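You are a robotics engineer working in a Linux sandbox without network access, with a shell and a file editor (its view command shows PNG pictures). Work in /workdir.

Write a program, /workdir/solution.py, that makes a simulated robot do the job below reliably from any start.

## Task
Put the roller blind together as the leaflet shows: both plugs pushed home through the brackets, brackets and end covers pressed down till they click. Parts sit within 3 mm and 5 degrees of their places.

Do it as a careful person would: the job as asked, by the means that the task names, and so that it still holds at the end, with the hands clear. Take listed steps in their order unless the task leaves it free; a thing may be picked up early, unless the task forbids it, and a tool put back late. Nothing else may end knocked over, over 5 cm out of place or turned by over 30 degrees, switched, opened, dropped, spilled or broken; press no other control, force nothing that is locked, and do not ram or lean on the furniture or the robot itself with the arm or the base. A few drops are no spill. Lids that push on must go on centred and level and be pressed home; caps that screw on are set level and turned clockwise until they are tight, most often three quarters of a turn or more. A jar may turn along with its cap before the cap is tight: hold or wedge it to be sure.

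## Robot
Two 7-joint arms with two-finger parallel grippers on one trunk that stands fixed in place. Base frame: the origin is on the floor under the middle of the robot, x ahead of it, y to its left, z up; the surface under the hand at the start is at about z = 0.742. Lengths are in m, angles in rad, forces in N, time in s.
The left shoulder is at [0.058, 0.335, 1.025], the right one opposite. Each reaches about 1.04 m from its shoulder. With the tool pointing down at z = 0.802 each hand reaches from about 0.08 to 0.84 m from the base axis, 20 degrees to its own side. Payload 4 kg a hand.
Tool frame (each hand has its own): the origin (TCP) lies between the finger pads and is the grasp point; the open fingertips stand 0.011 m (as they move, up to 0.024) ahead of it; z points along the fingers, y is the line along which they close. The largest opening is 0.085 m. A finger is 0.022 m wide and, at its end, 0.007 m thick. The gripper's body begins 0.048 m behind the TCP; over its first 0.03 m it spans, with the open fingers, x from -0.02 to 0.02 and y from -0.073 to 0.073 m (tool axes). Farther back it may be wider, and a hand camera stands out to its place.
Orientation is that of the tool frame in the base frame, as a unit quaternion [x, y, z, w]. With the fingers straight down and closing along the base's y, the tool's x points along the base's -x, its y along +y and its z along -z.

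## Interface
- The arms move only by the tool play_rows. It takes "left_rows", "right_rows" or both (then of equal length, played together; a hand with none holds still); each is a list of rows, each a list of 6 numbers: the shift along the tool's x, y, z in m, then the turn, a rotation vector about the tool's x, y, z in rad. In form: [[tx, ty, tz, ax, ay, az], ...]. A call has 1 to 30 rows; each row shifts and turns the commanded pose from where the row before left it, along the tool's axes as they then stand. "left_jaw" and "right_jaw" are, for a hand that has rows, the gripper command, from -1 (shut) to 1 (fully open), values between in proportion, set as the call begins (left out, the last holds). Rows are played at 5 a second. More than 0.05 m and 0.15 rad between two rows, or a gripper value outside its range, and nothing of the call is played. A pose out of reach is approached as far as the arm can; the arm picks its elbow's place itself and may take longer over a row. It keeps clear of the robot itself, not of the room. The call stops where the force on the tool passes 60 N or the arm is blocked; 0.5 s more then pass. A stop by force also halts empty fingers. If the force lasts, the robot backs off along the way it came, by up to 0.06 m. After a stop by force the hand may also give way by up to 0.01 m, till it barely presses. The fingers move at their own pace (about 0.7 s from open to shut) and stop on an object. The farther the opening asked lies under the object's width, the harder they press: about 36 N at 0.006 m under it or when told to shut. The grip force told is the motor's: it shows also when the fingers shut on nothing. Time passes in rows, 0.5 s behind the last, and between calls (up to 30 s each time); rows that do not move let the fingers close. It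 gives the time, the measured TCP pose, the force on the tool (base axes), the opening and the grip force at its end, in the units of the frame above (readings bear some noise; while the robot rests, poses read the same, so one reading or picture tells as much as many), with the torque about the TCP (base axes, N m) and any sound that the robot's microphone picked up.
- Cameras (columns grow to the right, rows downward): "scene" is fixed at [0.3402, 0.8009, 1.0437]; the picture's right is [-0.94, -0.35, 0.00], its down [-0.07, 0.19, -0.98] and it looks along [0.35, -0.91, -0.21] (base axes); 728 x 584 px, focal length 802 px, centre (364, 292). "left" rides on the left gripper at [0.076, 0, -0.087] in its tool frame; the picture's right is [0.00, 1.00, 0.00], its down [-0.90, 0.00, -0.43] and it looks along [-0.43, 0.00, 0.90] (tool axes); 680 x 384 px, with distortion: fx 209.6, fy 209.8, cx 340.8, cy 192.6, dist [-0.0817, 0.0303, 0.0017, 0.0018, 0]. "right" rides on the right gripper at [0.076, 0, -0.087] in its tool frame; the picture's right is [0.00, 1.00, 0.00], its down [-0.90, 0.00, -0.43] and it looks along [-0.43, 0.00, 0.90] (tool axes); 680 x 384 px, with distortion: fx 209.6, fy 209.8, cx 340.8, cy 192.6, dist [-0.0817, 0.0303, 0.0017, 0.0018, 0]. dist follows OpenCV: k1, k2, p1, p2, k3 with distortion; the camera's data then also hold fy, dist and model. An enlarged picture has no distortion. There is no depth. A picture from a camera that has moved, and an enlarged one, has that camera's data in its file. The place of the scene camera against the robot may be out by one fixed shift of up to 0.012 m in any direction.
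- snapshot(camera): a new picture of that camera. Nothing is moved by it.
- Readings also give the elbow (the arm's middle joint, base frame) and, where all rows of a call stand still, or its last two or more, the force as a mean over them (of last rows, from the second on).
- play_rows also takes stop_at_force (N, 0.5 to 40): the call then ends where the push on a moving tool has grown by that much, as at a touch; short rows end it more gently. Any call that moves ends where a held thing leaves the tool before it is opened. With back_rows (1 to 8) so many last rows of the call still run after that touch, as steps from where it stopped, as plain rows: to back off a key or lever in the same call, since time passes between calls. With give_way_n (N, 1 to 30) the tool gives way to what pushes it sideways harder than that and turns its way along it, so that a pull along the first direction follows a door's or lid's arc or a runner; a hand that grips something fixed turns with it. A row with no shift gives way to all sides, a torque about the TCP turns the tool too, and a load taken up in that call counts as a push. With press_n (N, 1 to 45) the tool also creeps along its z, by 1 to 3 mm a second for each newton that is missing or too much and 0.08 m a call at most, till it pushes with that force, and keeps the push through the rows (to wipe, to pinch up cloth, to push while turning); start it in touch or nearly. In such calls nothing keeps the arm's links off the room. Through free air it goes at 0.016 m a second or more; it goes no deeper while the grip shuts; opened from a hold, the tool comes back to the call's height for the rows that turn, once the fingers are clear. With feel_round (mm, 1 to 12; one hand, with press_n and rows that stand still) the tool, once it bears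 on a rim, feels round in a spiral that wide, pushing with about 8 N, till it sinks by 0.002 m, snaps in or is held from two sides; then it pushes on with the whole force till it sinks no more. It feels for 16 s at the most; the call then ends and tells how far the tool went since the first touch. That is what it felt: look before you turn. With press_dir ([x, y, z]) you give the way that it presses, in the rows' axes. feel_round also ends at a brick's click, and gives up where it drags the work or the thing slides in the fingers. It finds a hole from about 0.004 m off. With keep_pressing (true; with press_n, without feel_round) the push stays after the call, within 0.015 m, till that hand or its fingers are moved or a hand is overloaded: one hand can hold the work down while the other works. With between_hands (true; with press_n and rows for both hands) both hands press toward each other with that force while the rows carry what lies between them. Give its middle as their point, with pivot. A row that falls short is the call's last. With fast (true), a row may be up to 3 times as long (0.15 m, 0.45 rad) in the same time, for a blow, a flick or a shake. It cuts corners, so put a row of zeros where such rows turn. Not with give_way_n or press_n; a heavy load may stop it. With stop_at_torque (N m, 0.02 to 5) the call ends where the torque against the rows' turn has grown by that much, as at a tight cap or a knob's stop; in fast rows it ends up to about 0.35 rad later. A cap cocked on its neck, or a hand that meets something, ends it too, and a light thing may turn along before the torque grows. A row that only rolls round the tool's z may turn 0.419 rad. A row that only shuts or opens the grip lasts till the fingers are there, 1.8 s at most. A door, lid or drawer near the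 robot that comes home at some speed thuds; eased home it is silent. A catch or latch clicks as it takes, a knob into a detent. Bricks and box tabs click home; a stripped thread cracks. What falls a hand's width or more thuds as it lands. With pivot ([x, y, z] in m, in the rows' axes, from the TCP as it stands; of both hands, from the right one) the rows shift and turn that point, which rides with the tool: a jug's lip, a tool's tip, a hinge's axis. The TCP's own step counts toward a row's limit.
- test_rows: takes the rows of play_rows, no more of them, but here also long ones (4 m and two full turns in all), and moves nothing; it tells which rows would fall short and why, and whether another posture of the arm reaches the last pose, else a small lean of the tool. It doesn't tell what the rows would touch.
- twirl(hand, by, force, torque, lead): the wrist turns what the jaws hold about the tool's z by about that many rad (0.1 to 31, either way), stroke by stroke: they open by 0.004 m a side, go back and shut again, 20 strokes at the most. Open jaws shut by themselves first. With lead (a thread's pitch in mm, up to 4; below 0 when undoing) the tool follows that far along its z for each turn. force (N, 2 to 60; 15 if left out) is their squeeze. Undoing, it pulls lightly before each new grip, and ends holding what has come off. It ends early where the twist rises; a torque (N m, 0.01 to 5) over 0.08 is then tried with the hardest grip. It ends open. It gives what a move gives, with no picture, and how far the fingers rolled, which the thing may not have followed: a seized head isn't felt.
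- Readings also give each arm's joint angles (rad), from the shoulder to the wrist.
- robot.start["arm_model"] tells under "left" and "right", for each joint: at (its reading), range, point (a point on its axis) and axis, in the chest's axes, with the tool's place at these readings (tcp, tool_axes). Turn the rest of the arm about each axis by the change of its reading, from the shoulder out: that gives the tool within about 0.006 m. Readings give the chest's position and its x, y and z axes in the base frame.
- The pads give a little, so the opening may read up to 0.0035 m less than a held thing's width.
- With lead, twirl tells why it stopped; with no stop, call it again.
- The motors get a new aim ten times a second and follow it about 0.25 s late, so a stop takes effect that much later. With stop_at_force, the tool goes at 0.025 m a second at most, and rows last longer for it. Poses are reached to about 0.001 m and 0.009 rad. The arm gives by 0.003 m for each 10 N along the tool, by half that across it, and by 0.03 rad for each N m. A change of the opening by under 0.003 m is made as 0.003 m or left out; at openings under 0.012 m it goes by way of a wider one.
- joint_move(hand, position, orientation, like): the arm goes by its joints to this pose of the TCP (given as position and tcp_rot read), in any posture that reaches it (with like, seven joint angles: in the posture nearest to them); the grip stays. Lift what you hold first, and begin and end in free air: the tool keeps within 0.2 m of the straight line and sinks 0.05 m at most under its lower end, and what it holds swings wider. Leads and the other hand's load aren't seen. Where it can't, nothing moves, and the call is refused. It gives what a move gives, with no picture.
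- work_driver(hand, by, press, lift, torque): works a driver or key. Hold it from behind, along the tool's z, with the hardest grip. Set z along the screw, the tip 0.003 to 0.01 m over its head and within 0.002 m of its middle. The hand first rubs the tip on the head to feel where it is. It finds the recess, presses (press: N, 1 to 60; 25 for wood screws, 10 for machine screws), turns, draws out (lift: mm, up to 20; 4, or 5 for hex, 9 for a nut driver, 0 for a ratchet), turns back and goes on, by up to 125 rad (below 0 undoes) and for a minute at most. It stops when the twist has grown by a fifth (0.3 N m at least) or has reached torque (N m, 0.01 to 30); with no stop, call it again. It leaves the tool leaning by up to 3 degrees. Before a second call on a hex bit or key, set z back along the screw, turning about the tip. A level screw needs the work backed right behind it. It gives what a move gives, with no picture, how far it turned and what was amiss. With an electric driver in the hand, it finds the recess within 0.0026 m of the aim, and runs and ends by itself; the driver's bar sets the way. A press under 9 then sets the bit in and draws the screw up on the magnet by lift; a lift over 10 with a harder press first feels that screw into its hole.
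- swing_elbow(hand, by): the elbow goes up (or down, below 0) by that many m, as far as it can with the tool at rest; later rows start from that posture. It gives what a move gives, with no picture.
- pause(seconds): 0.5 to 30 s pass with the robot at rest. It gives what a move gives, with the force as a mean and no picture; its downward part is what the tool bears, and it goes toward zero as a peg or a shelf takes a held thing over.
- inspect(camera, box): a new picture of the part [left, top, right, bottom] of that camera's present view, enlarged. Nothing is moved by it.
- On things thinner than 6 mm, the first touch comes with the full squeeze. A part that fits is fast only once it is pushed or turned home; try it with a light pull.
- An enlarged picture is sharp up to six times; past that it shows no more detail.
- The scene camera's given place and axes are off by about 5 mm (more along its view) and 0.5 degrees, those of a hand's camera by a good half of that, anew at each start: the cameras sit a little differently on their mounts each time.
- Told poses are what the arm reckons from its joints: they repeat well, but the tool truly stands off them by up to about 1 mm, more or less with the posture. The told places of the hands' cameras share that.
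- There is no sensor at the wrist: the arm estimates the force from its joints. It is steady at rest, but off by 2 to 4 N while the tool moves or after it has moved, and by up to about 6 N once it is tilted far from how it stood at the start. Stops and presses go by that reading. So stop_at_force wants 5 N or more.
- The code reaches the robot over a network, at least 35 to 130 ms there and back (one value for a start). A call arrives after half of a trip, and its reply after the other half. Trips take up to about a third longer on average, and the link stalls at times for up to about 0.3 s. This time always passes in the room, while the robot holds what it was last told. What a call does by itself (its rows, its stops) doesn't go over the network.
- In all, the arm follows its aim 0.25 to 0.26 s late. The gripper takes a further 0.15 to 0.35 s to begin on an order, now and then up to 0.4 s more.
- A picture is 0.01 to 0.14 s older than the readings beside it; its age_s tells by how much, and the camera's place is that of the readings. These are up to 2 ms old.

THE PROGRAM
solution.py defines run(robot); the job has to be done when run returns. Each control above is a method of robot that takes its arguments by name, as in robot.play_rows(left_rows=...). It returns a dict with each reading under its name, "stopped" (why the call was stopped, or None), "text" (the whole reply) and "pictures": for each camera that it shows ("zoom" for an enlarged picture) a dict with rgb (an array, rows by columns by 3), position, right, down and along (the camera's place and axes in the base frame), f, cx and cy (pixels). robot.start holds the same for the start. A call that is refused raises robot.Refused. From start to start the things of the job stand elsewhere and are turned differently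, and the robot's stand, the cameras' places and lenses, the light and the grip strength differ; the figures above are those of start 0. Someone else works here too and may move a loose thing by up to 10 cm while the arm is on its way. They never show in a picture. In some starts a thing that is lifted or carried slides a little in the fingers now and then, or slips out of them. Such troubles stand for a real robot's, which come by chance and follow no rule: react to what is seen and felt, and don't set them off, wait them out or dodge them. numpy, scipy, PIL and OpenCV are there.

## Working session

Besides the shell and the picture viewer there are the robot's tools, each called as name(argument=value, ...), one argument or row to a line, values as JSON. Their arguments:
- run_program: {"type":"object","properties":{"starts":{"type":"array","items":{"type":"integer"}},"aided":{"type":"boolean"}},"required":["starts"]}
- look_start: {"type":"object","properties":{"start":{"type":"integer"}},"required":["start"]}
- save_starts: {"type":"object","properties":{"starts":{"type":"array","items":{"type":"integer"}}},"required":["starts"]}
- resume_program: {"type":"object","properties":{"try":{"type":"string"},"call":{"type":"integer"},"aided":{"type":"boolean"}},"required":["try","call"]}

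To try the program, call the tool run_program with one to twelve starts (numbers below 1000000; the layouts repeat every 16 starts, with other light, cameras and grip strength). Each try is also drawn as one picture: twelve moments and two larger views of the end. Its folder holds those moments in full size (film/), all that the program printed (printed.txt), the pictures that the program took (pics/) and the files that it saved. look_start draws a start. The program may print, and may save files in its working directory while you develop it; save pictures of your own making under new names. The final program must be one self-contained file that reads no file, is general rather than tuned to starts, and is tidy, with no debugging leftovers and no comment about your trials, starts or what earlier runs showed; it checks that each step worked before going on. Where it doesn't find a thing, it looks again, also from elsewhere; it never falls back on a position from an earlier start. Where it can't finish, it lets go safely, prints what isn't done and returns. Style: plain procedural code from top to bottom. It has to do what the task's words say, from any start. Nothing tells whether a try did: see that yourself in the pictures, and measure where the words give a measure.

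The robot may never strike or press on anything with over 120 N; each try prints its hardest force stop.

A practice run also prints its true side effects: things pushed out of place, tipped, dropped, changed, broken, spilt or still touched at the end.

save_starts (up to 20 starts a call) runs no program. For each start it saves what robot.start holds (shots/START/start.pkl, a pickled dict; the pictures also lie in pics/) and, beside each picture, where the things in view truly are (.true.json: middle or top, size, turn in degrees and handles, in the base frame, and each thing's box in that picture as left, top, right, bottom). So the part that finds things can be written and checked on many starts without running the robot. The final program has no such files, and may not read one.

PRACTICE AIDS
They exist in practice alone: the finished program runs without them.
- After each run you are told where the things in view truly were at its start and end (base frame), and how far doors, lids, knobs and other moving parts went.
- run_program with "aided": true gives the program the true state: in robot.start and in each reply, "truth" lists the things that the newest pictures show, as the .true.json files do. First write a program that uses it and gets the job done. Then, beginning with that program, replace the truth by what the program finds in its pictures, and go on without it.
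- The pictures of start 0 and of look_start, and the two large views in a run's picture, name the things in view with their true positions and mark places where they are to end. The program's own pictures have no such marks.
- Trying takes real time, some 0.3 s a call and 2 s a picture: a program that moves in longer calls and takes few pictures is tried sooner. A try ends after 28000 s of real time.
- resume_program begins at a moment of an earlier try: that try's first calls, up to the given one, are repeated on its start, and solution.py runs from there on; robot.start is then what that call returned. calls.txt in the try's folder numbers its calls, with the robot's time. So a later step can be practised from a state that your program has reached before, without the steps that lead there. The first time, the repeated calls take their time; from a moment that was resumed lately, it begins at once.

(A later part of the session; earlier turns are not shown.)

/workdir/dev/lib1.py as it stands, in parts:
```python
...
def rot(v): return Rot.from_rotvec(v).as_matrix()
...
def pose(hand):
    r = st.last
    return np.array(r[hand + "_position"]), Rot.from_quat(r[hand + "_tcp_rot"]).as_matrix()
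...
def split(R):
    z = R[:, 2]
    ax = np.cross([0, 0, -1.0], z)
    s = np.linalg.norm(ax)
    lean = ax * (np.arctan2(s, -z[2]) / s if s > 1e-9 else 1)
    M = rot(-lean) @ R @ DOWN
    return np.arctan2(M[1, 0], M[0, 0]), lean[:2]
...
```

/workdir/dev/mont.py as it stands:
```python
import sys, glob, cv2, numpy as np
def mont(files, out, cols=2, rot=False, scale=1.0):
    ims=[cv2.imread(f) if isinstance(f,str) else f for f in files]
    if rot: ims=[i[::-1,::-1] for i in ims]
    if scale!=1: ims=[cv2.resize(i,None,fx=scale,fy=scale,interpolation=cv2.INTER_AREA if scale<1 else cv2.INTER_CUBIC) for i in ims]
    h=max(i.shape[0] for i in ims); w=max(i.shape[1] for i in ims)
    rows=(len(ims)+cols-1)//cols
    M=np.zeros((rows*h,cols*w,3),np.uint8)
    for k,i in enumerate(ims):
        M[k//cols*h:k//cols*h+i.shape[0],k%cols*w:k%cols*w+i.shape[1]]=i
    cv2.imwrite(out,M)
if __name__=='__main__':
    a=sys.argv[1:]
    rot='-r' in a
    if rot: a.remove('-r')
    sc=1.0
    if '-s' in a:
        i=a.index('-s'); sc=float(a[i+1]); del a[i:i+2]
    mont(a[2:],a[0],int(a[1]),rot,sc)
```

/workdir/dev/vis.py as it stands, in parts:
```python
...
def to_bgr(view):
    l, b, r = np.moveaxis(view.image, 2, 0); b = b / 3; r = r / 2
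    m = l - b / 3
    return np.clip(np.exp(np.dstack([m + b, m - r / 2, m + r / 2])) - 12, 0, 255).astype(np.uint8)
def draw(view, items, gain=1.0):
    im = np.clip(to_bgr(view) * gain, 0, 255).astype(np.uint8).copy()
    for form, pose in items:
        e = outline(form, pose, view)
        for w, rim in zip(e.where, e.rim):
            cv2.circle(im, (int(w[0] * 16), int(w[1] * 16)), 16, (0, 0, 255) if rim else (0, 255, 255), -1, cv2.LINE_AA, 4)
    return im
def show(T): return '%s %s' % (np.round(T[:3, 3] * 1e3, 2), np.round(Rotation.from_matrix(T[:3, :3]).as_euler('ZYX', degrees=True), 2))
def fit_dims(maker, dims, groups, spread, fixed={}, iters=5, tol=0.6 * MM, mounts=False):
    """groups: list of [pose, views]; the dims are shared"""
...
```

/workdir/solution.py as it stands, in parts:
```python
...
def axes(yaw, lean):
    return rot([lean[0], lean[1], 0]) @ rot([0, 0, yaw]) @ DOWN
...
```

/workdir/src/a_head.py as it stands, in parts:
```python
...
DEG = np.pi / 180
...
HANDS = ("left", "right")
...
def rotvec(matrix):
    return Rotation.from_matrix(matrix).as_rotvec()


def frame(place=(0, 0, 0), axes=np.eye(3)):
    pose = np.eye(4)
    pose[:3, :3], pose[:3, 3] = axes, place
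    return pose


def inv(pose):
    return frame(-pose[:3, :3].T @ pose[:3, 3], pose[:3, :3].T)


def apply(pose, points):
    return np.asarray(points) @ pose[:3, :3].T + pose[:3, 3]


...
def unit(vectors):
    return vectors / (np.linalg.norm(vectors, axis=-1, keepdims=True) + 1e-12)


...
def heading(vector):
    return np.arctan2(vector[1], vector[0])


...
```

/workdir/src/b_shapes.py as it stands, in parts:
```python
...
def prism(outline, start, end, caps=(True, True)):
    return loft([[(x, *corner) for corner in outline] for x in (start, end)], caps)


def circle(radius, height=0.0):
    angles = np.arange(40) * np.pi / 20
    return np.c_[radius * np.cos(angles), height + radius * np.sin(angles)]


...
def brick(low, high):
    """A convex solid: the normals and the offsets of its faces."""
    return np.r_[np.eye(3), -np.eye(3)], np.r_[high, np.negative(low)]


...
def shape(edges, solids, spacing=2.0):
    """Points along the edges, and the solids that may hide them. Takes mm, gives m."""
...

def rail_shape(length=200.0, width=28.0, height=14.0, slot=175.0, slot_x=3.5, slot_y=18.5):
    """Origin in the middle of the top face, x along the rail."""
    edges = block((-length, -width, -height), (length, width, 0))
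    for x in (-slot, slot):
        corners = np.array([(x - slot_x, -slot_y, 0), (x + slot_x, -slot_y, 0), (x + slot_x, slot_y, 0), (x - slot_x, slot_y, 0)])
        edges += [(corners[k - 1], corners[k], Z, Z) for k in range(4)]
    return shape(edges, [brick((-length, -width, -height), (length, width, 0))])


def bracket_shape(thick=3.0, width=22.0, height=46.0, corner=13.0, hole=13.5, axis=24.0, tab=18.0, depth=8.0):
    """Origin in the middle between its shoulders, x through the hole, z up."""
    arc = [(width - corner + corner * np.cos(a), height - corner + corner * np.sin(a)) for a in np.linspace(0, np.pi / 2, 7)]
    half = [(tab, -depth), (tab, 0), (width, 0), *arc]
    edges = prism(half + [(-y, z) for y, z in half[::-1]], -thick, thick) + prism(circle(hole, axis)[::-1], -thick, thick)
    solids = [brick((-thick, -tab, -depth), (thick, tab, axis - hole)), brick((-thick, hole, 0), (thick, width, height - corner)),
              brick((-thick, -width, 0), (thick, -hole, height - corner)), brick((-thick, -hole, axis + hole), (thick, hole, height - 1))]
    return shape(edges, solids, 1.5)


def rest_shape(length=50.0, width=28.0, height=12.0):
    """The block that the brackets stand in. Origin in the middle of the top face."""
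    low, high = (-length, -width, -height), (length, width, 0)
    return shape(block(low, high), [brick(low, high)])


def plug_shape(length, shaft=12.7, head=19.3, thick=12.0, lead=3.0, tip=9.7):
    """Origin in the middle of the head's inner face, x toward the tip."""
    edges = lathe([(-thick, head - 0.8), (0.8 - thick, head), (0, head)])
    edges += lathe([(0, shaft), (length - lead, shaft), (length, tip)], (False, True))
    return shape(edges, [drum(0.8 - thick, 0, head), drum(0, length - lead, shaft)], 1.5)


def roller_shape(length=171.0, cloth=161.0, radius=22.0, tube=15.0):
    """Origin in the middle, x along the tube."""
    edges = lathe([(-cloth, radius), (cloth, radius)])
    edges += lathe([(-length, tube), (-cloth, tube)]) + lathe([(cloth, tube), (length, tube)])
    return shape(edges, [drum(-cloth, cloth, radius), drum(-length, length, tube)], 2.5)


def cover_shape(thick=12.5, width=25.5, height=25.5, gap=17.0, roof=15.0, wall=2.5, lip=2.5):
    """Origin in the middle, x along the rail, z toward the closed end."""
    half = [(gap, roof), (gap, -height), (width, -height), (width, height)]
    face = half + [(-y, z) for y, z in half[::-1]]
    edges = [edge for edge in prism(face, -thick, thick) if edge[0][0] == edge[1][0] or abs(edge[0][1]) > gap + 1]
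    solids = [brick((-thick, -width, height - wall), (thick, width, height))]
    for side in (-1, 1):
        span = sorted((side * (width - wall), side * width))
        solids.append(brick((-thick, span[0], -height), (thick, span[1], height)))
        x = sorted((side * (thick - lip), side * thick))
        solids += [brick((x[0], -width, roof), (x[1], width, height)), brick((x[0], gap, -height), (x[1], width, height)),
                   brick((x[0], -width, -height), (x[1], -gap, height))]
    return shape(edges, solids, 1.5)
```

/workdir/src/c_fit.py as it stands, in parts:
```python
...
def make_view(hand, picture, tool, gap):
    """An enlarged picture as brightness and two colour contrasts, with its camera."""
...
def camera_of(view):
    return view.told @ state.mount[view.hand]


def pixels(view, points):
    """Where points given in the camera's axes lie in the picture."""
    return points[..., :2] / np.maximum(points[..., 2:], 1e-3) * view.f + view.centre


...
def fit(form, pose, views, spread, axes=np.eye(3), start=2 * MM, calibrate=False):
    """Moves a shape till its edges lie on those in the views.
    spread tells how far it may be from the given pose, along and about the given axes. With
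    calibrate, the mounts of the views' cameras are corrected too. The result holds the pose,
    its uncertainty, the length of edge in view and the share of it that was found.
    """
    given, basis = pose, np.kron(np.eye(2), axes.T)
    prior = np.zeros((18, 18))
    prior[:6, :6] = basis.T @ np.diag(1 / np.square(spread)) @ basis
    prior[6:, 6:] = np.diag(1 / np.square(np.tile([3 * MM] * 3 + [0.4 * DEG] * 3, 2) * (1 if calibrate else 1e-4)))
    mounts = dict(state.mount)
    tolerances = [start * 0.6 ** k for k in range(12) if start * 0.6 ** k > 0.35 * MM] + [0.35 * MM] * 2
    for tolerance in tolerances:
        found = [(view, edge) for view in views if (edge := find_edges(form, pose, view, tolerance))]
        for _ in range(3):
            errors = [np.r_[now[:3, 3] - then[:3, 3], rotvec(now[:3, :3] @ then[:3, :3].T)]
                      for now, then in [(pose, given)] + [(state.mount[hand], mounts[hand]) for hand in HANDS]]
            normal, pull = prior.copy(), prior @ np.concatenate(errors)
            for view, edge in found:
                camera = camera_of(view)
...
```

View /workdir/dev/m.png

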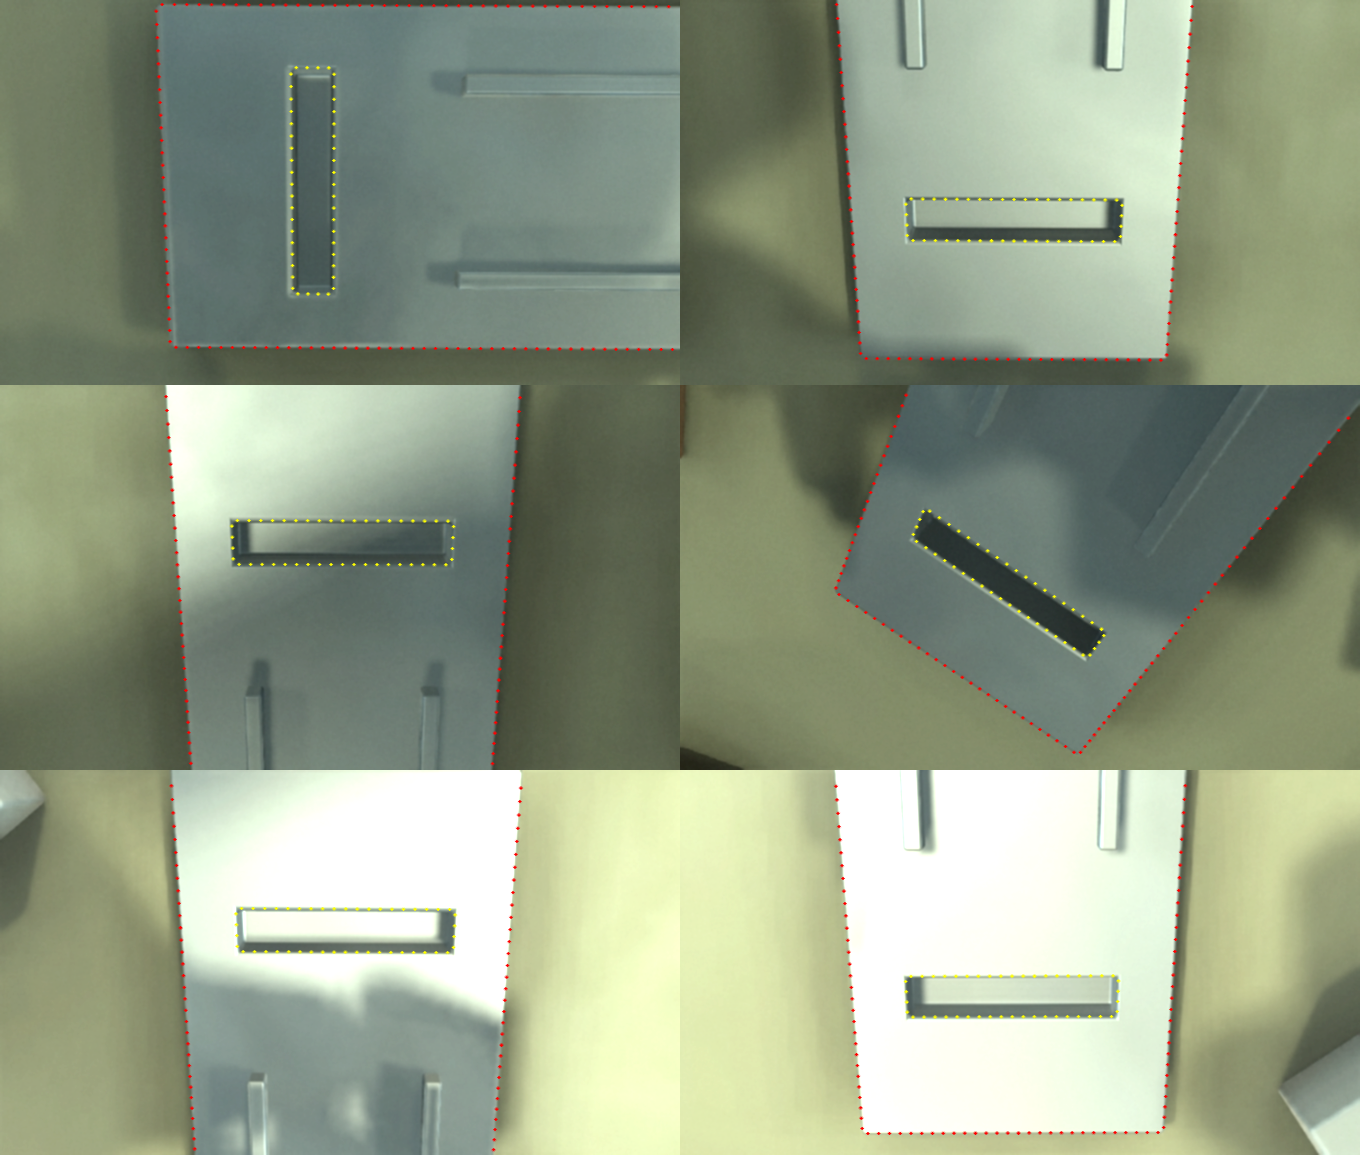

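```bash
cd /workdir; cat > dev/t1.py <<'E'
exec(open('/workdir/dev/vis.py').read())
L = pickle.load(open('/workdir/runs/005_start0/log.pkl', 'rb'))
V = [make_view(l['hand'], l['pic'], frame(l['p'], l['R']), 0.085) for l in L]
rail = rail_shape(height=12, slot=174.6)
sp = np.array([5 * MM] * 3 + [0.02 * DEG, 0.02 * DEG, 2 * DEG])
for h in HANDS:
    T = frame([0.646, 0.036, 0.754], rot(Z * -90.3 * DEG))
    vs = [v for v, l in zip(V, L) if l['tag'].startswith('rail') and v.hand == h]
    r = fit(rail, T, vs, sp, start=5 * MM, calibrate=True)
    for k in range(3): r = fit(rail, r.pose, vs, sp, start=2 * MM, calibrate=True)
    print(show(r.pose), r.share, r.doubt * 1e3)
    print(h, show(state.mount[h]))
    for v in vs:
        q = fit(rail, r.pose, [v], sp * [1, 1, 1, 1, 1, 1], start=1 * MM)
        end = np.array([-0.175 if v.hand == 'left' else 0.175, 0, 0])
        print(v.hand, (apply(q.pose, end) - apply(r.pose, end)) * 1e3, round(q.share, 2), np.degrees(rotvec(q.pose[:3, :3] @ r.pose[:3, :3].T))[2].round(2))
    g = [[r.pose, [v]] for v in vs]
    rail2 = fit_dims(rail_shape, dict(slot=174.6, height=12, slot_x=3.5, slot_y=18.5), g, sp)
pickle.dump(state.mount, open('/workdir/dev/mount0.pkl', 'wb'))
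E
time python3 dev/t1.py
```

```text
[642.17  35.17 754.01] [-91.72  -0.02   0.01] 0.8429819054695891 [0.83 0.04 0.11 0.35 0.35 4.92]
left [ 1.66  1.55 -2.24] [ 1.48 -0.73  0.14]
left [ 0.06 -0.13  0.2 ] 0.96 -0.07
left [-0.06  0.05 -0.1 ] 0.93 -0.0
left [-0.39  0.64 -0.15] 0.91 -0.12
left [ 0.   -0.19 -0.26] 0.88 -0.05
left [-0.04 -0.04 -0.09] 0.88 0.04
left [-0.01 -0.06  0.36] 0.89 -0.05
left [0.1  0.03 0.21] 0.94 -0.04
slot=174.59(0.05) height=11.28(0.25) slot_x=3.54(0.03) slot_y=18.49(0.06)
[645.06  36.08 754.26] [-90.11   0.01   0.  ] 0.8990751526653531 [0.81 0.04 0.11 0.35 0.35 4.78]
right [-0.31  1.63 -4.87] [ 0.13  0.36 -0.19]
right [-0.19  0.11  0.49] 0.94 -0.1
right [-0.03 -0.29  0.19] 0.96 -0.03
right [0.05 0.2  0.16] 0.92 -0.05
right [ 0.16 -0.07  0.11] 0.92 0.11
right [ 0.01 -0.07 -0.06] 0.97 0.02
slot=174.70(0.06) height=11.42(0.23) slot_x=3.57(0.03) slot_y=18.52(0.06)
real	0m2.579s
user	0m2.251s
sys	0m0.172s
```

```bash
cd /workdir; python3 - <<'E'
import re
s=open('src/c_fit.py').read()
s=s.replace("    mounts = dict(state.mount)\n","    mounts = {hand: np.eye(4) if calibrate else state.mount[hand] for hand in HANDS}\n")
open('src/c_fit.py','w').write(s)
s=open('src/b_shapes.py').read()
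s=s.replace("height=14.0, slot=175.0","height=12.0, slot=174.6")
open('src/b_shapes.py','w').write(s)
E
cat > dev/t1.py <<'E'
exec(open('/workdir/dev/vis.py').read())
L = pickle.load(open('/workdir/runs/005_start0/log.pkl', 'rb'))
V = [make_view(l['hand'], l['pic'], frame(l['p'], l['R']), 0.085) for l in L]
def old(i):
    f = sorted(glob.glob('/workdir/runs/004_start0/pics/*zoom.png'))[i]
    d = json.load(open(f[:-3] + 'json')); d['rgb'] = cv2.imread(f)[..., ::-1]
    return make_view('right' if i < 8 else 'left', d, None, 0.085)
O = [old(i) for i in range(16)]
tag = lambda t: [v for v, l in zip(V, L) if l['tag'].startswith(t)]
rail = rail_shape()
sp = np.array([5 * MM] * 3 + [0.02 * DEG, 0.02 * DEG, 2 * DEG])
vs = tag('rail') + [O[5], O[14]]
r = Record(pose=frame([0.646, 0.036, 0.754], rot(Z * -90.3 * DEG)))
for s in (5, 3, 2): r = fit(rail, r.pose, vs, sp, start=s * MM, calibrate=True)
print(show(r.pose), r.share, r.doubt * 1e3)
for h in HANDS: print(h, show(state.mount[h]))
pickle.dump(state.mount, open('/workdir/dev/mount0.pkl', 'wb'))
out = []
tight = np.array([0.5 * MM] * 3 + [0.15 * DEG] * 3)
free = np.array([3 * MM] * 3 + [2 * DEG] * 3)
def go(maker, dims, starts, fixed={}, n=2, spread=sp):
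    form = maker(**dims, **fixed); g = []
    for T, vs in starts:
        r = fit(form, T, vs, spread, start=3 * MM); r = fit(form, r.pose, vs, spread, start=1.5 * MM)
        print(show(r.pose), round(r.share, 2))
        g += [[r.pose, [v]] for v in vs]
    form = fit_dims(maker, dims, g, tight, fixed, tol=1.0 * MM)
    out.extend(draw(v, [(form, p)], 1.4) for p, (v,) in g[:n])
bv = tag('brackets') + O[10:13]
go(bracket_shape, dict(thick=3, width=22, height=46, corner=13, hole=13.5, axis=24), [(frame([0.746, 0.218, 0.754], rot(Z * -84 * DEG)), [bv[1], bv[6]] + bv[2:6] + bv[:1]), (frame([0.751, 0.168, 0.754], rot(Z * -84 * DEG)), bv)], dict(depth=0.01))
cov = lambda c, yaw: frame(c, rot(Z * yaw * DEG) @ rot(Y * 90 * DEG))
go(cover_shape, dict(thick=12.5, width=25.5, height=25.5, gap=17, roof=15), [(cov([0.731, -0.165, 0.7547], 135), O[1:4] + O[:1] + tag('cover')), (cov([0.737, 0.049, 0.7547], -111), O[8:10])])
def plug(c, yaw, pitch, length):
    R = rot(Z * yaw * DEG) @ rot(Y * pitch * DEG)
    return frame(np.array(c) - R[:, 0] * (length - 12) / 2 * MM, R)
go(plug_shape, dict(length=55, shaft=12.7, head=19.3, thick=12, lead=3, tip=9.7), [(plug([0.691, 0.341, 0.759], -157, 7, 55), tag('spring') + [O[13]])], n=1, spread=free)
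go(plug_shape, dict(length=28, shaft=12.7, head=19.3, thick=12, lead=3, tip=9.7), [(plug([0.654, -0.238, 0.759], 76, 15, 28), tag('idle') + [O[4]])], n=1, spread=free)
go(roller_shape, dict(length=171, cloth=161, radius=22, tube=15), [(frame([0.504, 0.071, 0.77], rot(Z * -98 * DEG)), tag('roller') + O[6:8] + [O[15]])])
mont(out, '/workdir/dev/m.png', 2)
E
time python3 dev/t1.py
```

```text
[645.87  35.52 754.66] [-90.38  -0.01  -0.  ] 0.7756400141938338 [0.02 0.02 0.07 0.26 0.35 0.09]
left [ 0.62  0.81 -3.24] [ 0.26  0.   -0.29]
right [ 0.85  1.11 -5.45] [ 0.17 -0.03 -0.38]
[746.68 217.52 754.52] [-82.18  -0.     0.  ] 0.45
[751.79 168.27 755.66] [-83.71   0.     0.  ] 0.51
thick=2.96(0.02) width=21.48(0.04) height=46.12(0.10) corner=11.07(0.20) hole=13.42(0.03) axis=24.73(0.08)
[ 731.08 -164.85  754.54] [ -48.22   89.99 -173.94] 0.59
[737.56  48.41 755.35] [-29.49  90.    91.18] 0.51
thick=11.69(0.04) width=25.63(0.03) height=25.56(0.04) gap=16.01(0.03) roof=15.45(0.05)
[712.09 348.49 763.59] [-157.34    7.08   -0.69] 0.66
length=55.15(0.18) shaft=12.85(0.04) head=19.57(0.07) thick=12.19(0.06) lead=2.85(0.16) tip=9.76(0.34)
[ 651.69 -245.51  763.39] [75.88 14.96  1.15] 0.62
length=28.10(0.21) shaft=13.06(0.05) head=19.68(0.06) thick=12.22(0.07) lead=3.02(0.20) tip=9.69(0.38)
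[504.76  70.67 771.22] [-98.22   0.03   0.  ] 0.68
length=170.76(0.18) cloth=159.98(0.19) radius=22.02(0.03) tube=14.79(0.03)
real	0m8.789s
user	0m8.675s
sys	0m0.241s
```

View /workdir/dev/m.png

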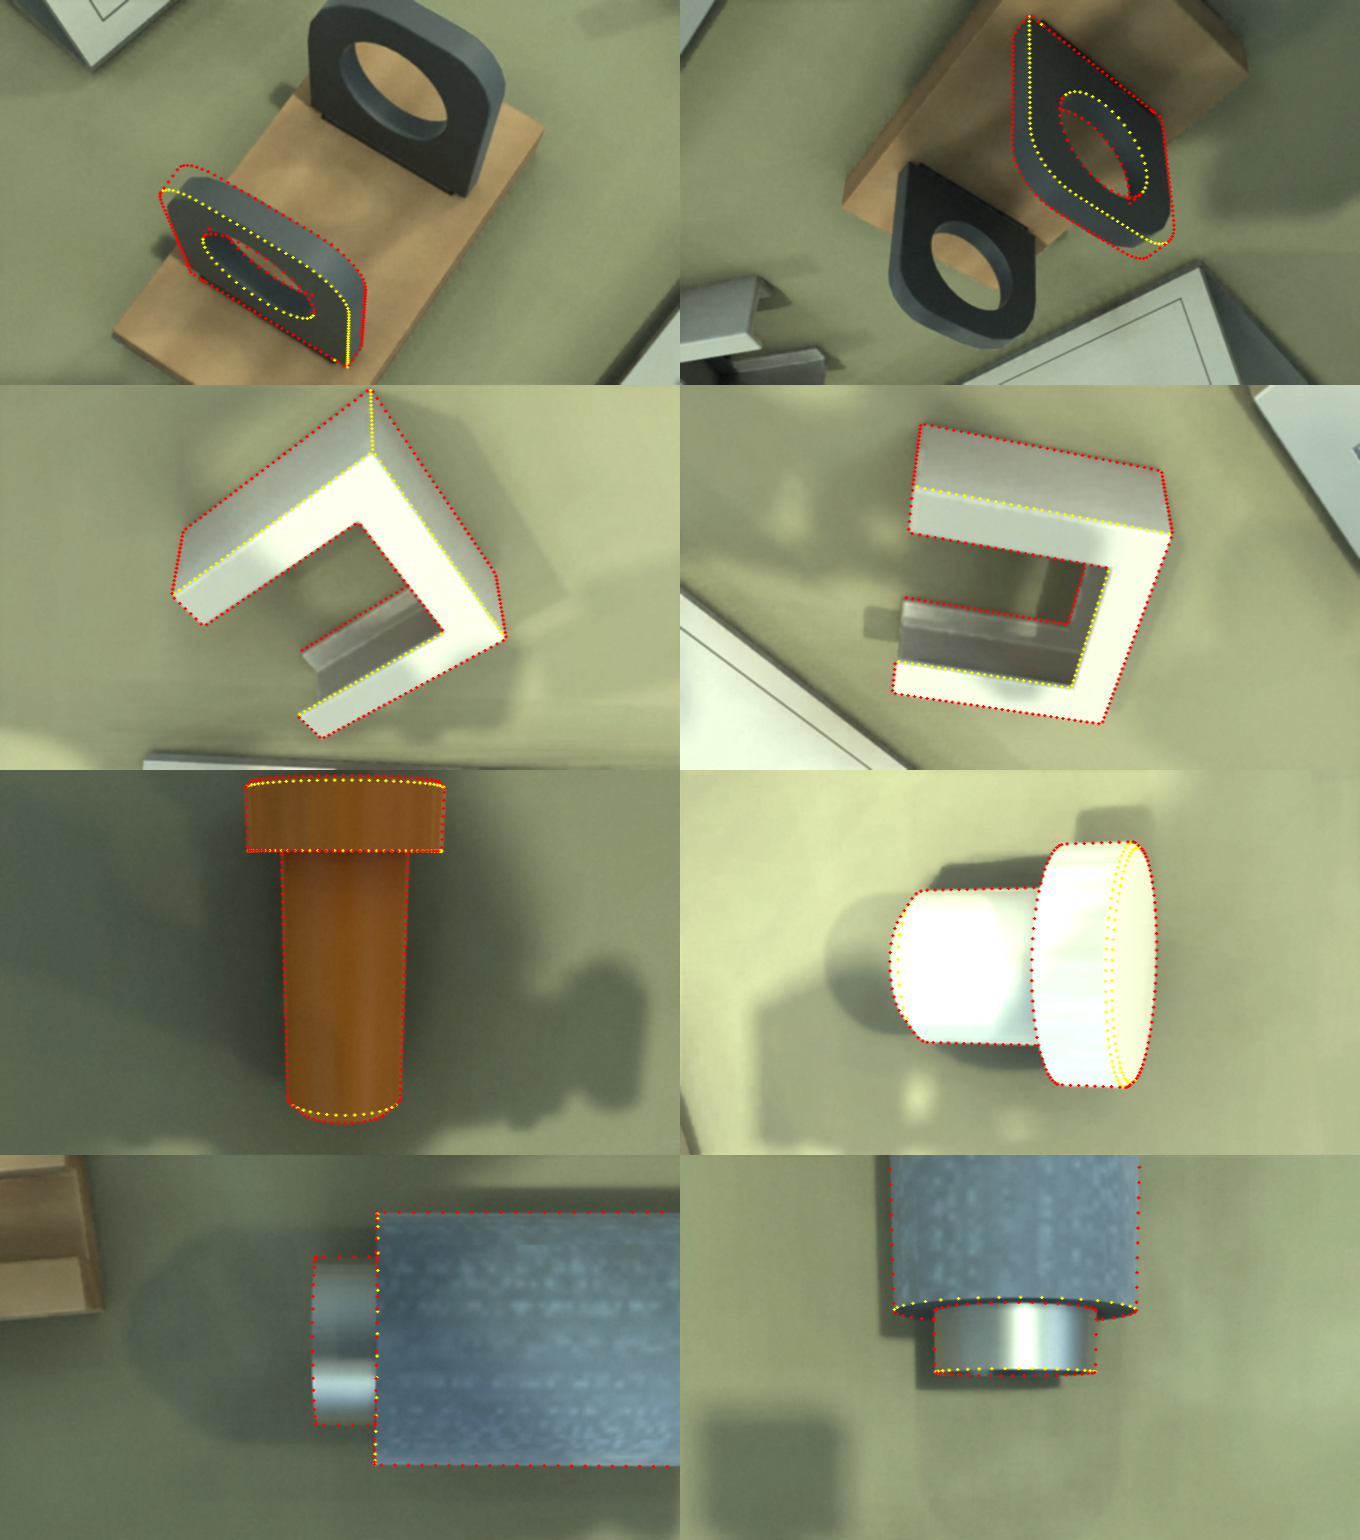

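```bash
cd /workdir; cat > dev/t2.py <<'E'
src=open('/workdir/dev/t1.py').read().split("rail = rail_shape()")[0]
exec(src)
state.mount = pickle.load(open('/workdir/dev/mount0.pkl', 'rb'))
bv = tag('brackets') + O[10:13]
out=[]
for T, v in ((frame([0.75179, 0.16827, 0.7547], rot(Z * -83.9 * DEG)), bv[1]), (frame([0.75179, 0.16827, 0.7547], rot(Z * -83.9 * DEG)), bv[6]), (frame([0.74655, 0.218, 0.7547], rot(Z * -83.9 * DEG)), bv[6]),(frame([0.75179, 0.16827, 0.7547], rot(Z * -83.9 * DEG)), bv[2])):
    yy, zz = np.meshgrid(np.arange(-300, 300) * 1e-4, (520 - np.arange(580)) * 1e-4)
    P = np.dstack([np.full_like(yy, -0.003), yy, zz])
    w = pixels(v, apply(inv(camera_of(v)) @ T, P))
    im = np.clip(cv2.remap(to_bgr(v), w.astype(np.float32), None, cv2.INTER_CUBIC) * 2.2, 0, 255).astype(np.uint8)
    for k in range(0, 600, 50): im[::4, k] = (0, 0, 255)
    for k in range(20, 580, 50): im[k, ::4] = (0, 0, 255)
    out.append(im)
mont(out, '/workdir/dev/m.png', 2)
E
python3 dev/t2.py
```

```text
(no output)
```

View /workdir/dev/m.png

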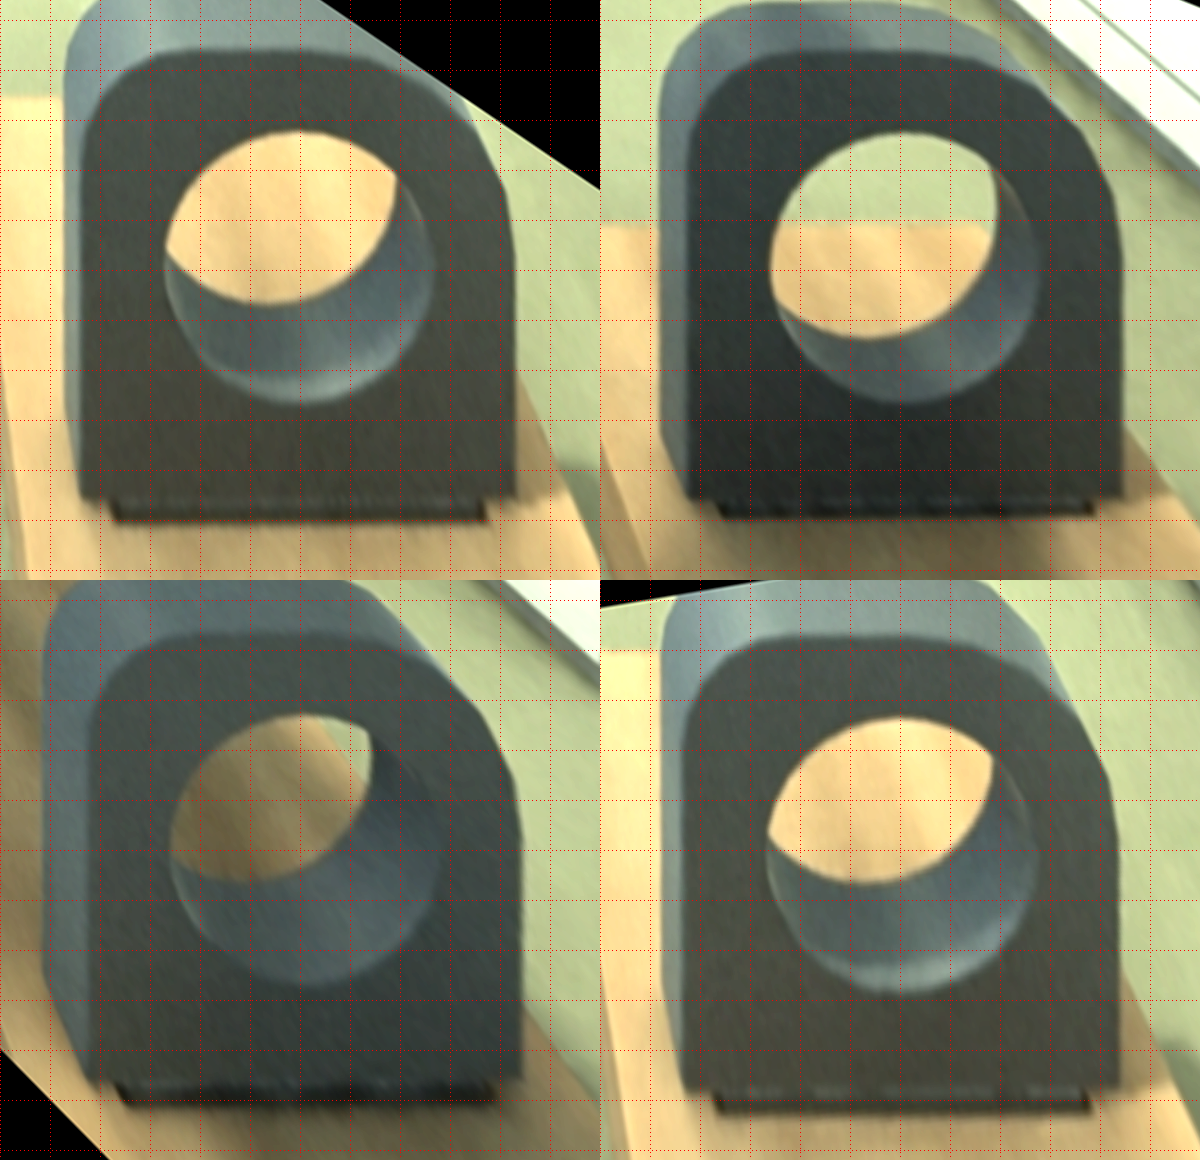

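```bash
cd /workdir; python3 - <<'E'
s=open('src/b_shapes.py').read()
a=s.index('def bracket_shape'); b=s.index('def rest_shape')
s=s[:a]+'''def bracket_shape(thick=3.0, width=21.7, height=44.7, wide=20.0, narrow=10.9, hole=13.5, axis=23.0, tab=18.0, depth=9.7):
    """Origin in the middle between its shoulders, x through the hole, y toward the widely rounded corner."""
    halves = [[(tab, -depth), (tab, 0), (width, 0)] + [(width - r + r * np.cos(a), height - r + r * np.sin(a))
                                                       for a in np.linspace(0, np.pi / 2, 7)] for r in (wide, narrow)]
    edges = prism(halves[0] + [(-y, z) for y, z in halves[1][::-1]], -thick, thick) + prism(circle(hole, axis)[::-1], -thick, thick)
    solids = [brick((-thick, -tab, -depth), (thick, tab, axis - hole)), brick((-thick, hole, 0), (thick, width, height - wide)),
              brick((-thick, -width, 0), (thick, -hole, height - narrow)), brick((-thick, -hole, axis + hole), (thick, 5, height - 1))]
    return shape(edges, solids, 1.5)


'''+s[b:]
s=s.replace("shaft=12.7, head=19.3, thick=12.0, lead=3.0, tip=9.7","shaft=12.9, head=19.55, thick=12.0, lead=3.0, tip=9.8")
s=s.replace("length=171.0, cloth=161.0, radius=22.0, tube=15.0","length=170.8, cloth=160.0, radius=22.0, tube=14.8")
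s=s.replace("thick=12.5, width=25.5, height=25.5, gap=17.0, roof=15.0","thick=11.9, width=25.55, height=25.5, gap=16.0, roof=15.45")
open('src/b_shapes.py','w').write(s)
E
cat > dev/t2.py <<'E'
src=open('/workdir/dev/t1.py').read()
exec(src.split("bv = tag('brackets')")[0])
bv = tag('brackets') + O[10:13]
go(bracket_shape, dict(thick=3, width=21.7, height=44.7, wide=20, narrow=10.9, hole=13.5, axis=23), [(frame([0.7466, 0.218, 0.7567], rot(Z * -84 * DEG)), bv), (frame([0.7518, 0.168, 0.7567], rot(Z * -84 * DEG)), bv)], dict(depth=2))
go(rest_shape, dict(length=50,width=28,height=12), [(frame([0.749, 0.193, 0.7547], rot(Z * -84 * DEG)), bv)])
E
python3 dev/t2.py
cat > src/d_move.py <<'E'

# ---------------------------------------------------------------- moving the arms

def act(name, **arguments):
    reply = getattr(state.robot, name)(**arguments)
    if "left_position" in reply:
        state.reading = reply
    return reply


def tool(hand):
    return frame(state.reading[f"{hand}_position"], Rotation.from_quat(state.reading[f"{hand}_tcp_rot"]).as_matrix())


def gap(hand):
    return state.reading[f"{hand}_finger_gap"]


def force(hand):
    return np.array(state.reading[f"{hand}_contact_force"])


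def upright(yaw, lean=0.0, toward=0.0):
    """Tool axes with the camera's side at the heading yaw, the fingers leaning from straight down toward a heading."""
    return rot(lean * np.array([np.sin(toward), -np.cos(toward), 0])) @ rot(yaw * Z) @ np.diag([1.0, -1, -1])


def euler(axes, bent_back=False):
    """Angles about z, y and z again of a stack of rotations."""
    sign = -1 if bent_back else 1
    return np.c_[np.arctan2(sign * axes[:, 1, 2], sign * axes[:, 0, 2]), sign * np.arccos(np.clip(axes[:, 2, 2], -1, 1)),
                 np.arctan2(sign * axes[:, 2, 1], -sign * axes[:, 2, 0])]


def posture(hand, pose):
    """The easiest joint angles for a tool pose and how awkward they are (inf when out of reach)."""
    side = 1 if hand == "left" else -1
    reach = pose[:3, 3] - WRIST_TO_TOOL * pose[:3, 2] - SHOULDER * [1, side, 1]
    distance = np.linalg.norm(reach)
    if not 0.27 < distance < UPPER_ARM + FOREARM - 0.008:
        return None, np.inf
    along = reach / distance
    ahead = (distance ** 2 + UPPER_ARM ** 2 - FOREARM ** 2) / (2 * distance)
    sideways = unit(np.cross(Z, along))
    swivel = np.radians(np.arange(-30, 61, 10))
    out = np.cos(swivel)[:, None] * np.cross(along, sideways) + side * np.sin(swivel)[:, None] * sideways
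    upper = (ahead * along + np.sqrt(UPPER_ARM ** 2 - ahead ** 2) * out) / UPPER_ARM
    fore = unit(reach - UPPER_ARM * upper)
    hinge = unit(np.cross(upper, fore))
    shoulder = euler(np.stack([np.cross(hinge, upper), hinge, upper], axis=2))
    elbow = np.arccos(np.sum(upper * fore, axis=1))
    wrist = np.stack([np.cross(hinge, fore), hinge, fore], axis=1) @ pose[:3, :3] @ np.diag([-1.0, -1, 1])
    joints = np.vstack([np.c_[shoulder, elbow, euler(wrist, back)] for back in (False, True)]) * [-side, 1, side, 1, side, 1, side]
    room = (JOINT_LIMITS - np.abs(joints)).min(axis=1)
    cost = (0.4 * np.tile(swivel - 0.15, 2) ** 2 + 0.15 * joints[:, 4] ** 2 + 0.03 * joints[:, 6] ** 2
            + 3 * np.maximum(0.45 - np.abs(joints[:, 5]), 0) + 4 * np.maximum(0.5 - room, 0)
            + 2 * np.maximum(0.7 - joints[:, 3], 0) + np.where(room < 0.12, np.inf, 0))
    return joints[cost.argmin()], cost.min()


def rows_between(start, goal, step=0.03):
    turn = rotvec(start[:3, :3].T @ goal[:3, :3])
    way = start[:3, :3].T @ (goal[:3, 3] - start[:3, 3])
    count = max(1, int(np.ceil(max(np.linalg.norm(way) / step, np.linalg.norm(turn) / 0.12))))
    return [np.r_[rot(-turn * k / count) @ way / count, turn / count].tolist() for k in range(count)]


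def play(hand, rows, opening=None, **options):
    if opening is not None:
        options[f"{hand}_jaw"] = float(np.clip(2 * opening / WIDEST - 1, -1, 1))
    for first in range(0, len(rows), 30):
        reply = act("play_rows", **{f"{hand}_rows": rows[first:first + 30]}, **options)
        if reply["stopped"]:
            break
    return reply


def glide(hand, goal, step=0.03, **options):
    """Moves the tool along a straight line."""
    return play(hand, rows_between(tool(hand), goal, step) + [STILL], **options)


def joint_move(hand, goal):
    return act("joint_move", hand=hand, position=goal[:3, 3].tolist(), like=posture(hand, goal)[0].tolist(),
               orientation=Rotation.from_matrix(goal[:3, :3]).as_quat().tolist())


def look(hand, point, half):
    """An enlarged view round a point, about half wide to its top and its bottom."""
    lens = state.lens[hand]
    seen = apply(inv(tool(hand) @ CAMERA @ state.mount[hand]), point)
    flat = seen[:2] / seen[2]
    square = flat @ flat
    middle = lens["f"] * flat * (1 + lens["dist"][0] * square + lens["dist"][1] * square ** 2) + [lens["cx"], lens["cy"]]
    size = np.array(lens["rgb"].shape[1::-1])
    box = size * np.clip(2 * half * lens["f"] / seen[2] / size[1], 1 / 6, 1)
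    corner = np.clip(middle - box / 2, 0, size - box)
    reply = act("inspect", camera=hand, box=np.r_[corner, corner + box].round().astype(int).tolist())
    return make_view(hand, reply["pictures"]["zoom"], tool(hand), gap(hand))

E
cat >> src/a_head.py <<'E'

# ---------------------------------------------------------------- the robot

SHOULDER = np.array([0.058, 0.335, 1.025])
UPPER_ARM, FOREARM, WRIST_TO_TOOL = 0.4208, 0.3143, 0.3095
JOINT_LIMITS = np.array([3.054, 2.199, 3.054, 2.531, 3.054, 2.042, 3.054])
WIDEST = 0.085
CAMERA = frame((0.076, 0, -0.087), rot(-25.5 * DEG * Y) @ rot(90 * DEG * Z))
PIXEL_MIDDLE = 0.5
STILL = [0.0] * 6

state = Record()

E
cat > dev/e2.py <<'E'
import pickle
def pr(tag, hand, goal, r):
    T = tool(hand)
    print(tag, 'err', np.round((T[:3,3]-goal[:3,3])*1e3,2), np.round(np.degrees(rotvec(T[:3,:3]@goal[:3,:3].T)),2), 'F', force(hand), r['stopped'], 't', r['time'])
def run(robot):
    np.set_printoptions(suppress=True, precision=2)
    state.robot = robot; state.reading = robot.start; state.mount = {h: np.eye(4) for h in HANDS}; state.lens = robot.start['pictures']
    for hand, g in (('right', frame([0.42, -0.3, 1.0], upright(0, 0.15))), ('left', frame([0.42, 0.3, 1.0], upright(0, 0.15))),
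                    ('left', frame([0.7, 0.1, 0.92], upright(1.5, 0.3))), ('left', frame([0.5, 0.3, 0.92], upright(-2.2, 0.7, 1.0))), ('left', frame([0.64, 0.25, 0.9], upright(0, 0.2)))):
        try:
            r = joint_move(hand, g)
        except robot.Refused as e:
            print('refused', e); continue
        pr('jm', hand, g, r); print('   ', posture(hand, g), r[hand + '_joint angles'], r['text'][:r['text'].index('time')])
    for g in (frame([0.64, 0.25, 0.83], upright(0, 0.2)), frame([0.66, 0.24, 0.81], upright(0.1, 0.25))):
        for k in range(4): pr('glide', 'left', g, glide('left', g))
    for k in range(3): pr('still', 'left', g, play('left', [STILL]))
    for k in range(4): pr('0.3mm', 'left', g, play('left', [[0.0003, 0, 0, 0, 0, 0], STILL]))
    glide('left', frame([0.64, 0.25, 0.83], upright(0, 0)))
    V = []
    for o in (0.085, 0.05, 0.025, 0.0):
        r = play('left', [STILL], opening=o); print(o, gap('left'), r['left_grip_force'], r['time'])
        V.append(look('left', tool('left')[:3, 3], 0.04))
    pickle.dump(V, open('views.pkl', 'wb'))
    g = frame([0.64, 0.25, 0.79], upright(0, 0)); pr('glide', 'left', g, glide('left', g))
    g = frame([0.64, 0.25, 0.75], upright(0, 0)); r = glide('left', g, step=0.002, stop_at_force=6); pr('touch', 'left', g, r); print(r['text'][:200])
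    for k in range(2): pr('still', 'left', g, play('left', [STILL]*2))
    r = play('left', [STILL]*10, press_n=30); pr('press', 'left', g, r);  print(r['text'][:200])
    for k in range(2): pr('still', 'left', g, play('left', [STILL]*2))
    g = frame([0.64, 0.25, 0.83], upright(0, 0)); pr('glide', 'left', g, glide('left', g))
E
cat src/[a-y]_*.py dev/e2.py > solution.py
```

```text
[645.87  35.52 754.66] [-90.38  -0.01  -0.  ] 0.7756400141938338 [0.02 0.02 0.07 0.26 0.35 0.09]
left [ 0.62  0.81 -3.24] [ 0.26  0.   -0.29]
right [ 0.85  1.11 -5.45] [ 0.17 -0.03 -0.38]
[746.21 217.84 756.7 ] [-84.09   0.    -0.  ] 0.54
[751.24 168.84 757.59] [-84.15  -0.     0.  ] 0.6
thick=2.89(0.02) width=21.69(0.04) height=44.77(0.10) wide=20.21(0.19) narrow=11.05(0.22) hole=13.45(0.03) axis=23.17(0.08)
[749.39 191.57 754.43] [-84.11  -0.     0.  ] 0.48
length=50.09(0.06) width=28.05(0.03) height=11.15(0.11)
```

run_program(
  starts=[7],
)

```text
start 7: the program ran to its end; ended at 71 s after 37 calls; force stops 0; side effects: none; picture: runs/006_start7/film.png
truly, at the start (base frame, m): blind rail middle [0.57, 0.103, 0.754], turned -95.0 degrees; blind roller middle [0.436, 0.114, 0.773], turned -96.0 degrees; spring plug middle [0.554, 0.362, 0.762], turned -135.0 degrees; idle plug middle [0.356, -0.021, 0.762], turned 83.0 degrees; blind bracket middle [0.73, 0.141, 0.776], turned -116.0 degrees; blind bracket middle [0.708, 0.096, 0.776], turned -116.0 degrees; end cover middle [0.727, -0.049, 0.757], turned -125.0 degrees; end cover middle [0.575, -0.175, 0.757], turned 176.0 degrees; plug rest middle [0.449, 0.381, 0.753], turned 110.0 degrees; plug rest middle [0.448, -0.155, 0.753], turned -95.0 degrees; roller rest middle [0.436, 0.114, 0.75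], turned -96.0 degrees; backup power module middle [0.419, -0.306, 0.763], turned -95.0 degrees; data module middle [0.509, -0.314, 0.763], turned -95.0 degrees; bracket rest middle [0.719, 0.119, 0.751], turned -116.0 degrees
truly, at the end (base frame, m): blind rail middle [0.57, 0.103, 0.754], turned -95.0 degrees; blind roller middle [0.436, 0.114, 0.773], turned -96.0 degrees; spring plug middle [0.554, 0.362, 0.762], turned -135.0 degrees; idle plug middle [0.356, -0.021, 0.762], turned 83.0 degrees; blind bracket middle [0.73, 0.141, 0.776], turned -116.0 degrees; blind bracket middle [0.708, 0.096, 0.776], turned -116.0 degrees; end cover middle [0.727, -0.049, 0.757], turned -125.0 degrees; end cover middle [0.575, -0.175, 0.757], turned 176.0 degrees; bracket rest middle [0.719, 0.119, 0.751], turned -116.0 degrees; plug rest middle [0.449, 0.381, 0.753], turned 110.0 degrees; backup power module middle [0.419, -0.306, 0.763], turned -95.0 degrees; network module middle [0.413, -0.386, 0.763], turned -95.0 degrees; roller rest middle [0.436, 0.114, 0.75], turned -96.0 degrees; data module middle [0.509, -0.314, 0.763], turned -95.0 degrees; power module middle [0.502, -0.393, 0.763], turned -95.0 degrees; plug rest middle [0.448, -0.155, 0.753], turned -95.0 degrees
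 0. ] None t 36.0
    (array([ 0.16,  0.65,  0.  ,  1.44,  0.04,  0.85, -0.19]), np.float64(0.010317166273742507)) [0.157, 0.644, 0.01, 1.454, 0.031, 0.846, -0.168] 
glide err [ 0.1  0.2 -0.1] [ 0.01  0.09 -0.11] F [0.7 1.3 1.7] None t 37.4
glide err [0.3 0.1 0.3] [ 0.01  0.09 -0.11] F [0.7 1.3 1.8] None t 38.5
glide err [0.3 0.1 0.3] [-0.03  0.09  0.34] F [0.9 1.5 1.8] None t 39.5
glide err [-0.6 -1.  -0.8] [ 0.01  0.09 -0.11] F [1.  0.9 1.2] None t 40.5
glide err [0.3 0.9 0.5] [ 0.16 -0.27 -0.05] F [0.6 1.5 0.4] None t 41.6
glide err [-0.7 -0.9 -0.1] [-0.1  -0.06  0.15] F [1.4 1.  0.3] None t 42.6
glide err [0.5 0.6 0.3] [-0.1  -0.06  0.15] F [0.8 0.6 1. ] None t 43.7
glide err [0.3 0.4 0.2] [-0.18 -0.07 -0.21] F [0.4 1.  0.3] None t 44.7
still err [0.3 0.3 0.2] [-0.16 -0.07 -0.32] F [0.3 1.2 0.3] None t 45.5
still err [0.3 0.3 0.2] [-0.16 -0.07 -0.32] F [0.4 1.2 0.2] None t 46.4
still err [0.3 0.3 0.2] [-0.16 -0.07 -0.32] F [0.3 1.1 0.3] None t 47.2
0.3mm err [0.3 0.3 0.2] [-0.16 -0.07 -0.32] F [0.4 1.1 0.2] None t 48.2
0.3mm err [0.3 0.3 0.2] [-0.16 -0.07 -0.32] F [0.3 1.1 0.2] None t 49.3
0.3mm err [ 1.  -0.6  0. ] [-0.16 -0.07 -0.32] F [0.1 1.1 0.8] None t 50.3
0.3mm err [ 1.8  0.3 -0.2] [-0.16 -0.07 -0.32] F [0.  1.2 0.6] None t 51.4
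0.085 0.0851 0.0 53.6
0.05 0.0503 0.2 55.2
0.025 0.0253 0.0 56.8
0.0 0.0 26.3 58.2
glide err [ 0.1  0.7 -0.6] [0.   0.   0.11] F [0.3 0.8 0.4] None t 59.6
touch err [-0.1  0.5 18.6] [0.   0.11 0.11] F [0.1 0.9 1.6] stopped in row 13 (left hand): the force on the tool changed by as much as was asked; the commanded pose now lies on the row's line, as far along as the tool got t 62.9
time: 62.9
left_position: [0.6399, 0.2505, 0.7686]
left_tcp_rot: [1.0, 0.001, -0.001, 0.0]
left_contact_force: [0.1, 0.9, 1.6]
left_wrist_torque: [-0.09, 0.03, 0.0]
left_finger_gap: 0.0
left_grip_forc
still err [ 0.   0.5 18.6] [0.   0.   0.11] F [0.3 1.1 1.1] None t 63.9
still err [ 0.   0.5 18.6] [0.   0.   0.11] F [0.4 1.1 1.1] None t 65.0
press err [ 0.   0.5 18.5] [0.11 0.   0.11] F [-11.4   3.1  30.4] None t 67.6
time: 67.6
left_position: [0.64, 0.2505, 0.7685]
left_tcp_rot: [1.0, 0.001, 0.0, -0.001]
left_contact_force: [-11.4, 3.1, 30.4]
left_mean force: [-9.7, 2.76, 25.95]
left_wrist_torque: [-0.09, 0.41, -0
still err [ 0.   0.5 18.5] [0.11 0.   0.11] F [-11.3   3.1  30.3] None t 68.6
still err [ 0.   0.5 18.5] [0.11 0.   0.11] F [-11.4   3.1  30.2] None t 69.7
glide err [  0.1  -0.3 -17.8] [0.   0.   0.11] F [0.4 1.9 0.7] None t 71.1
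```

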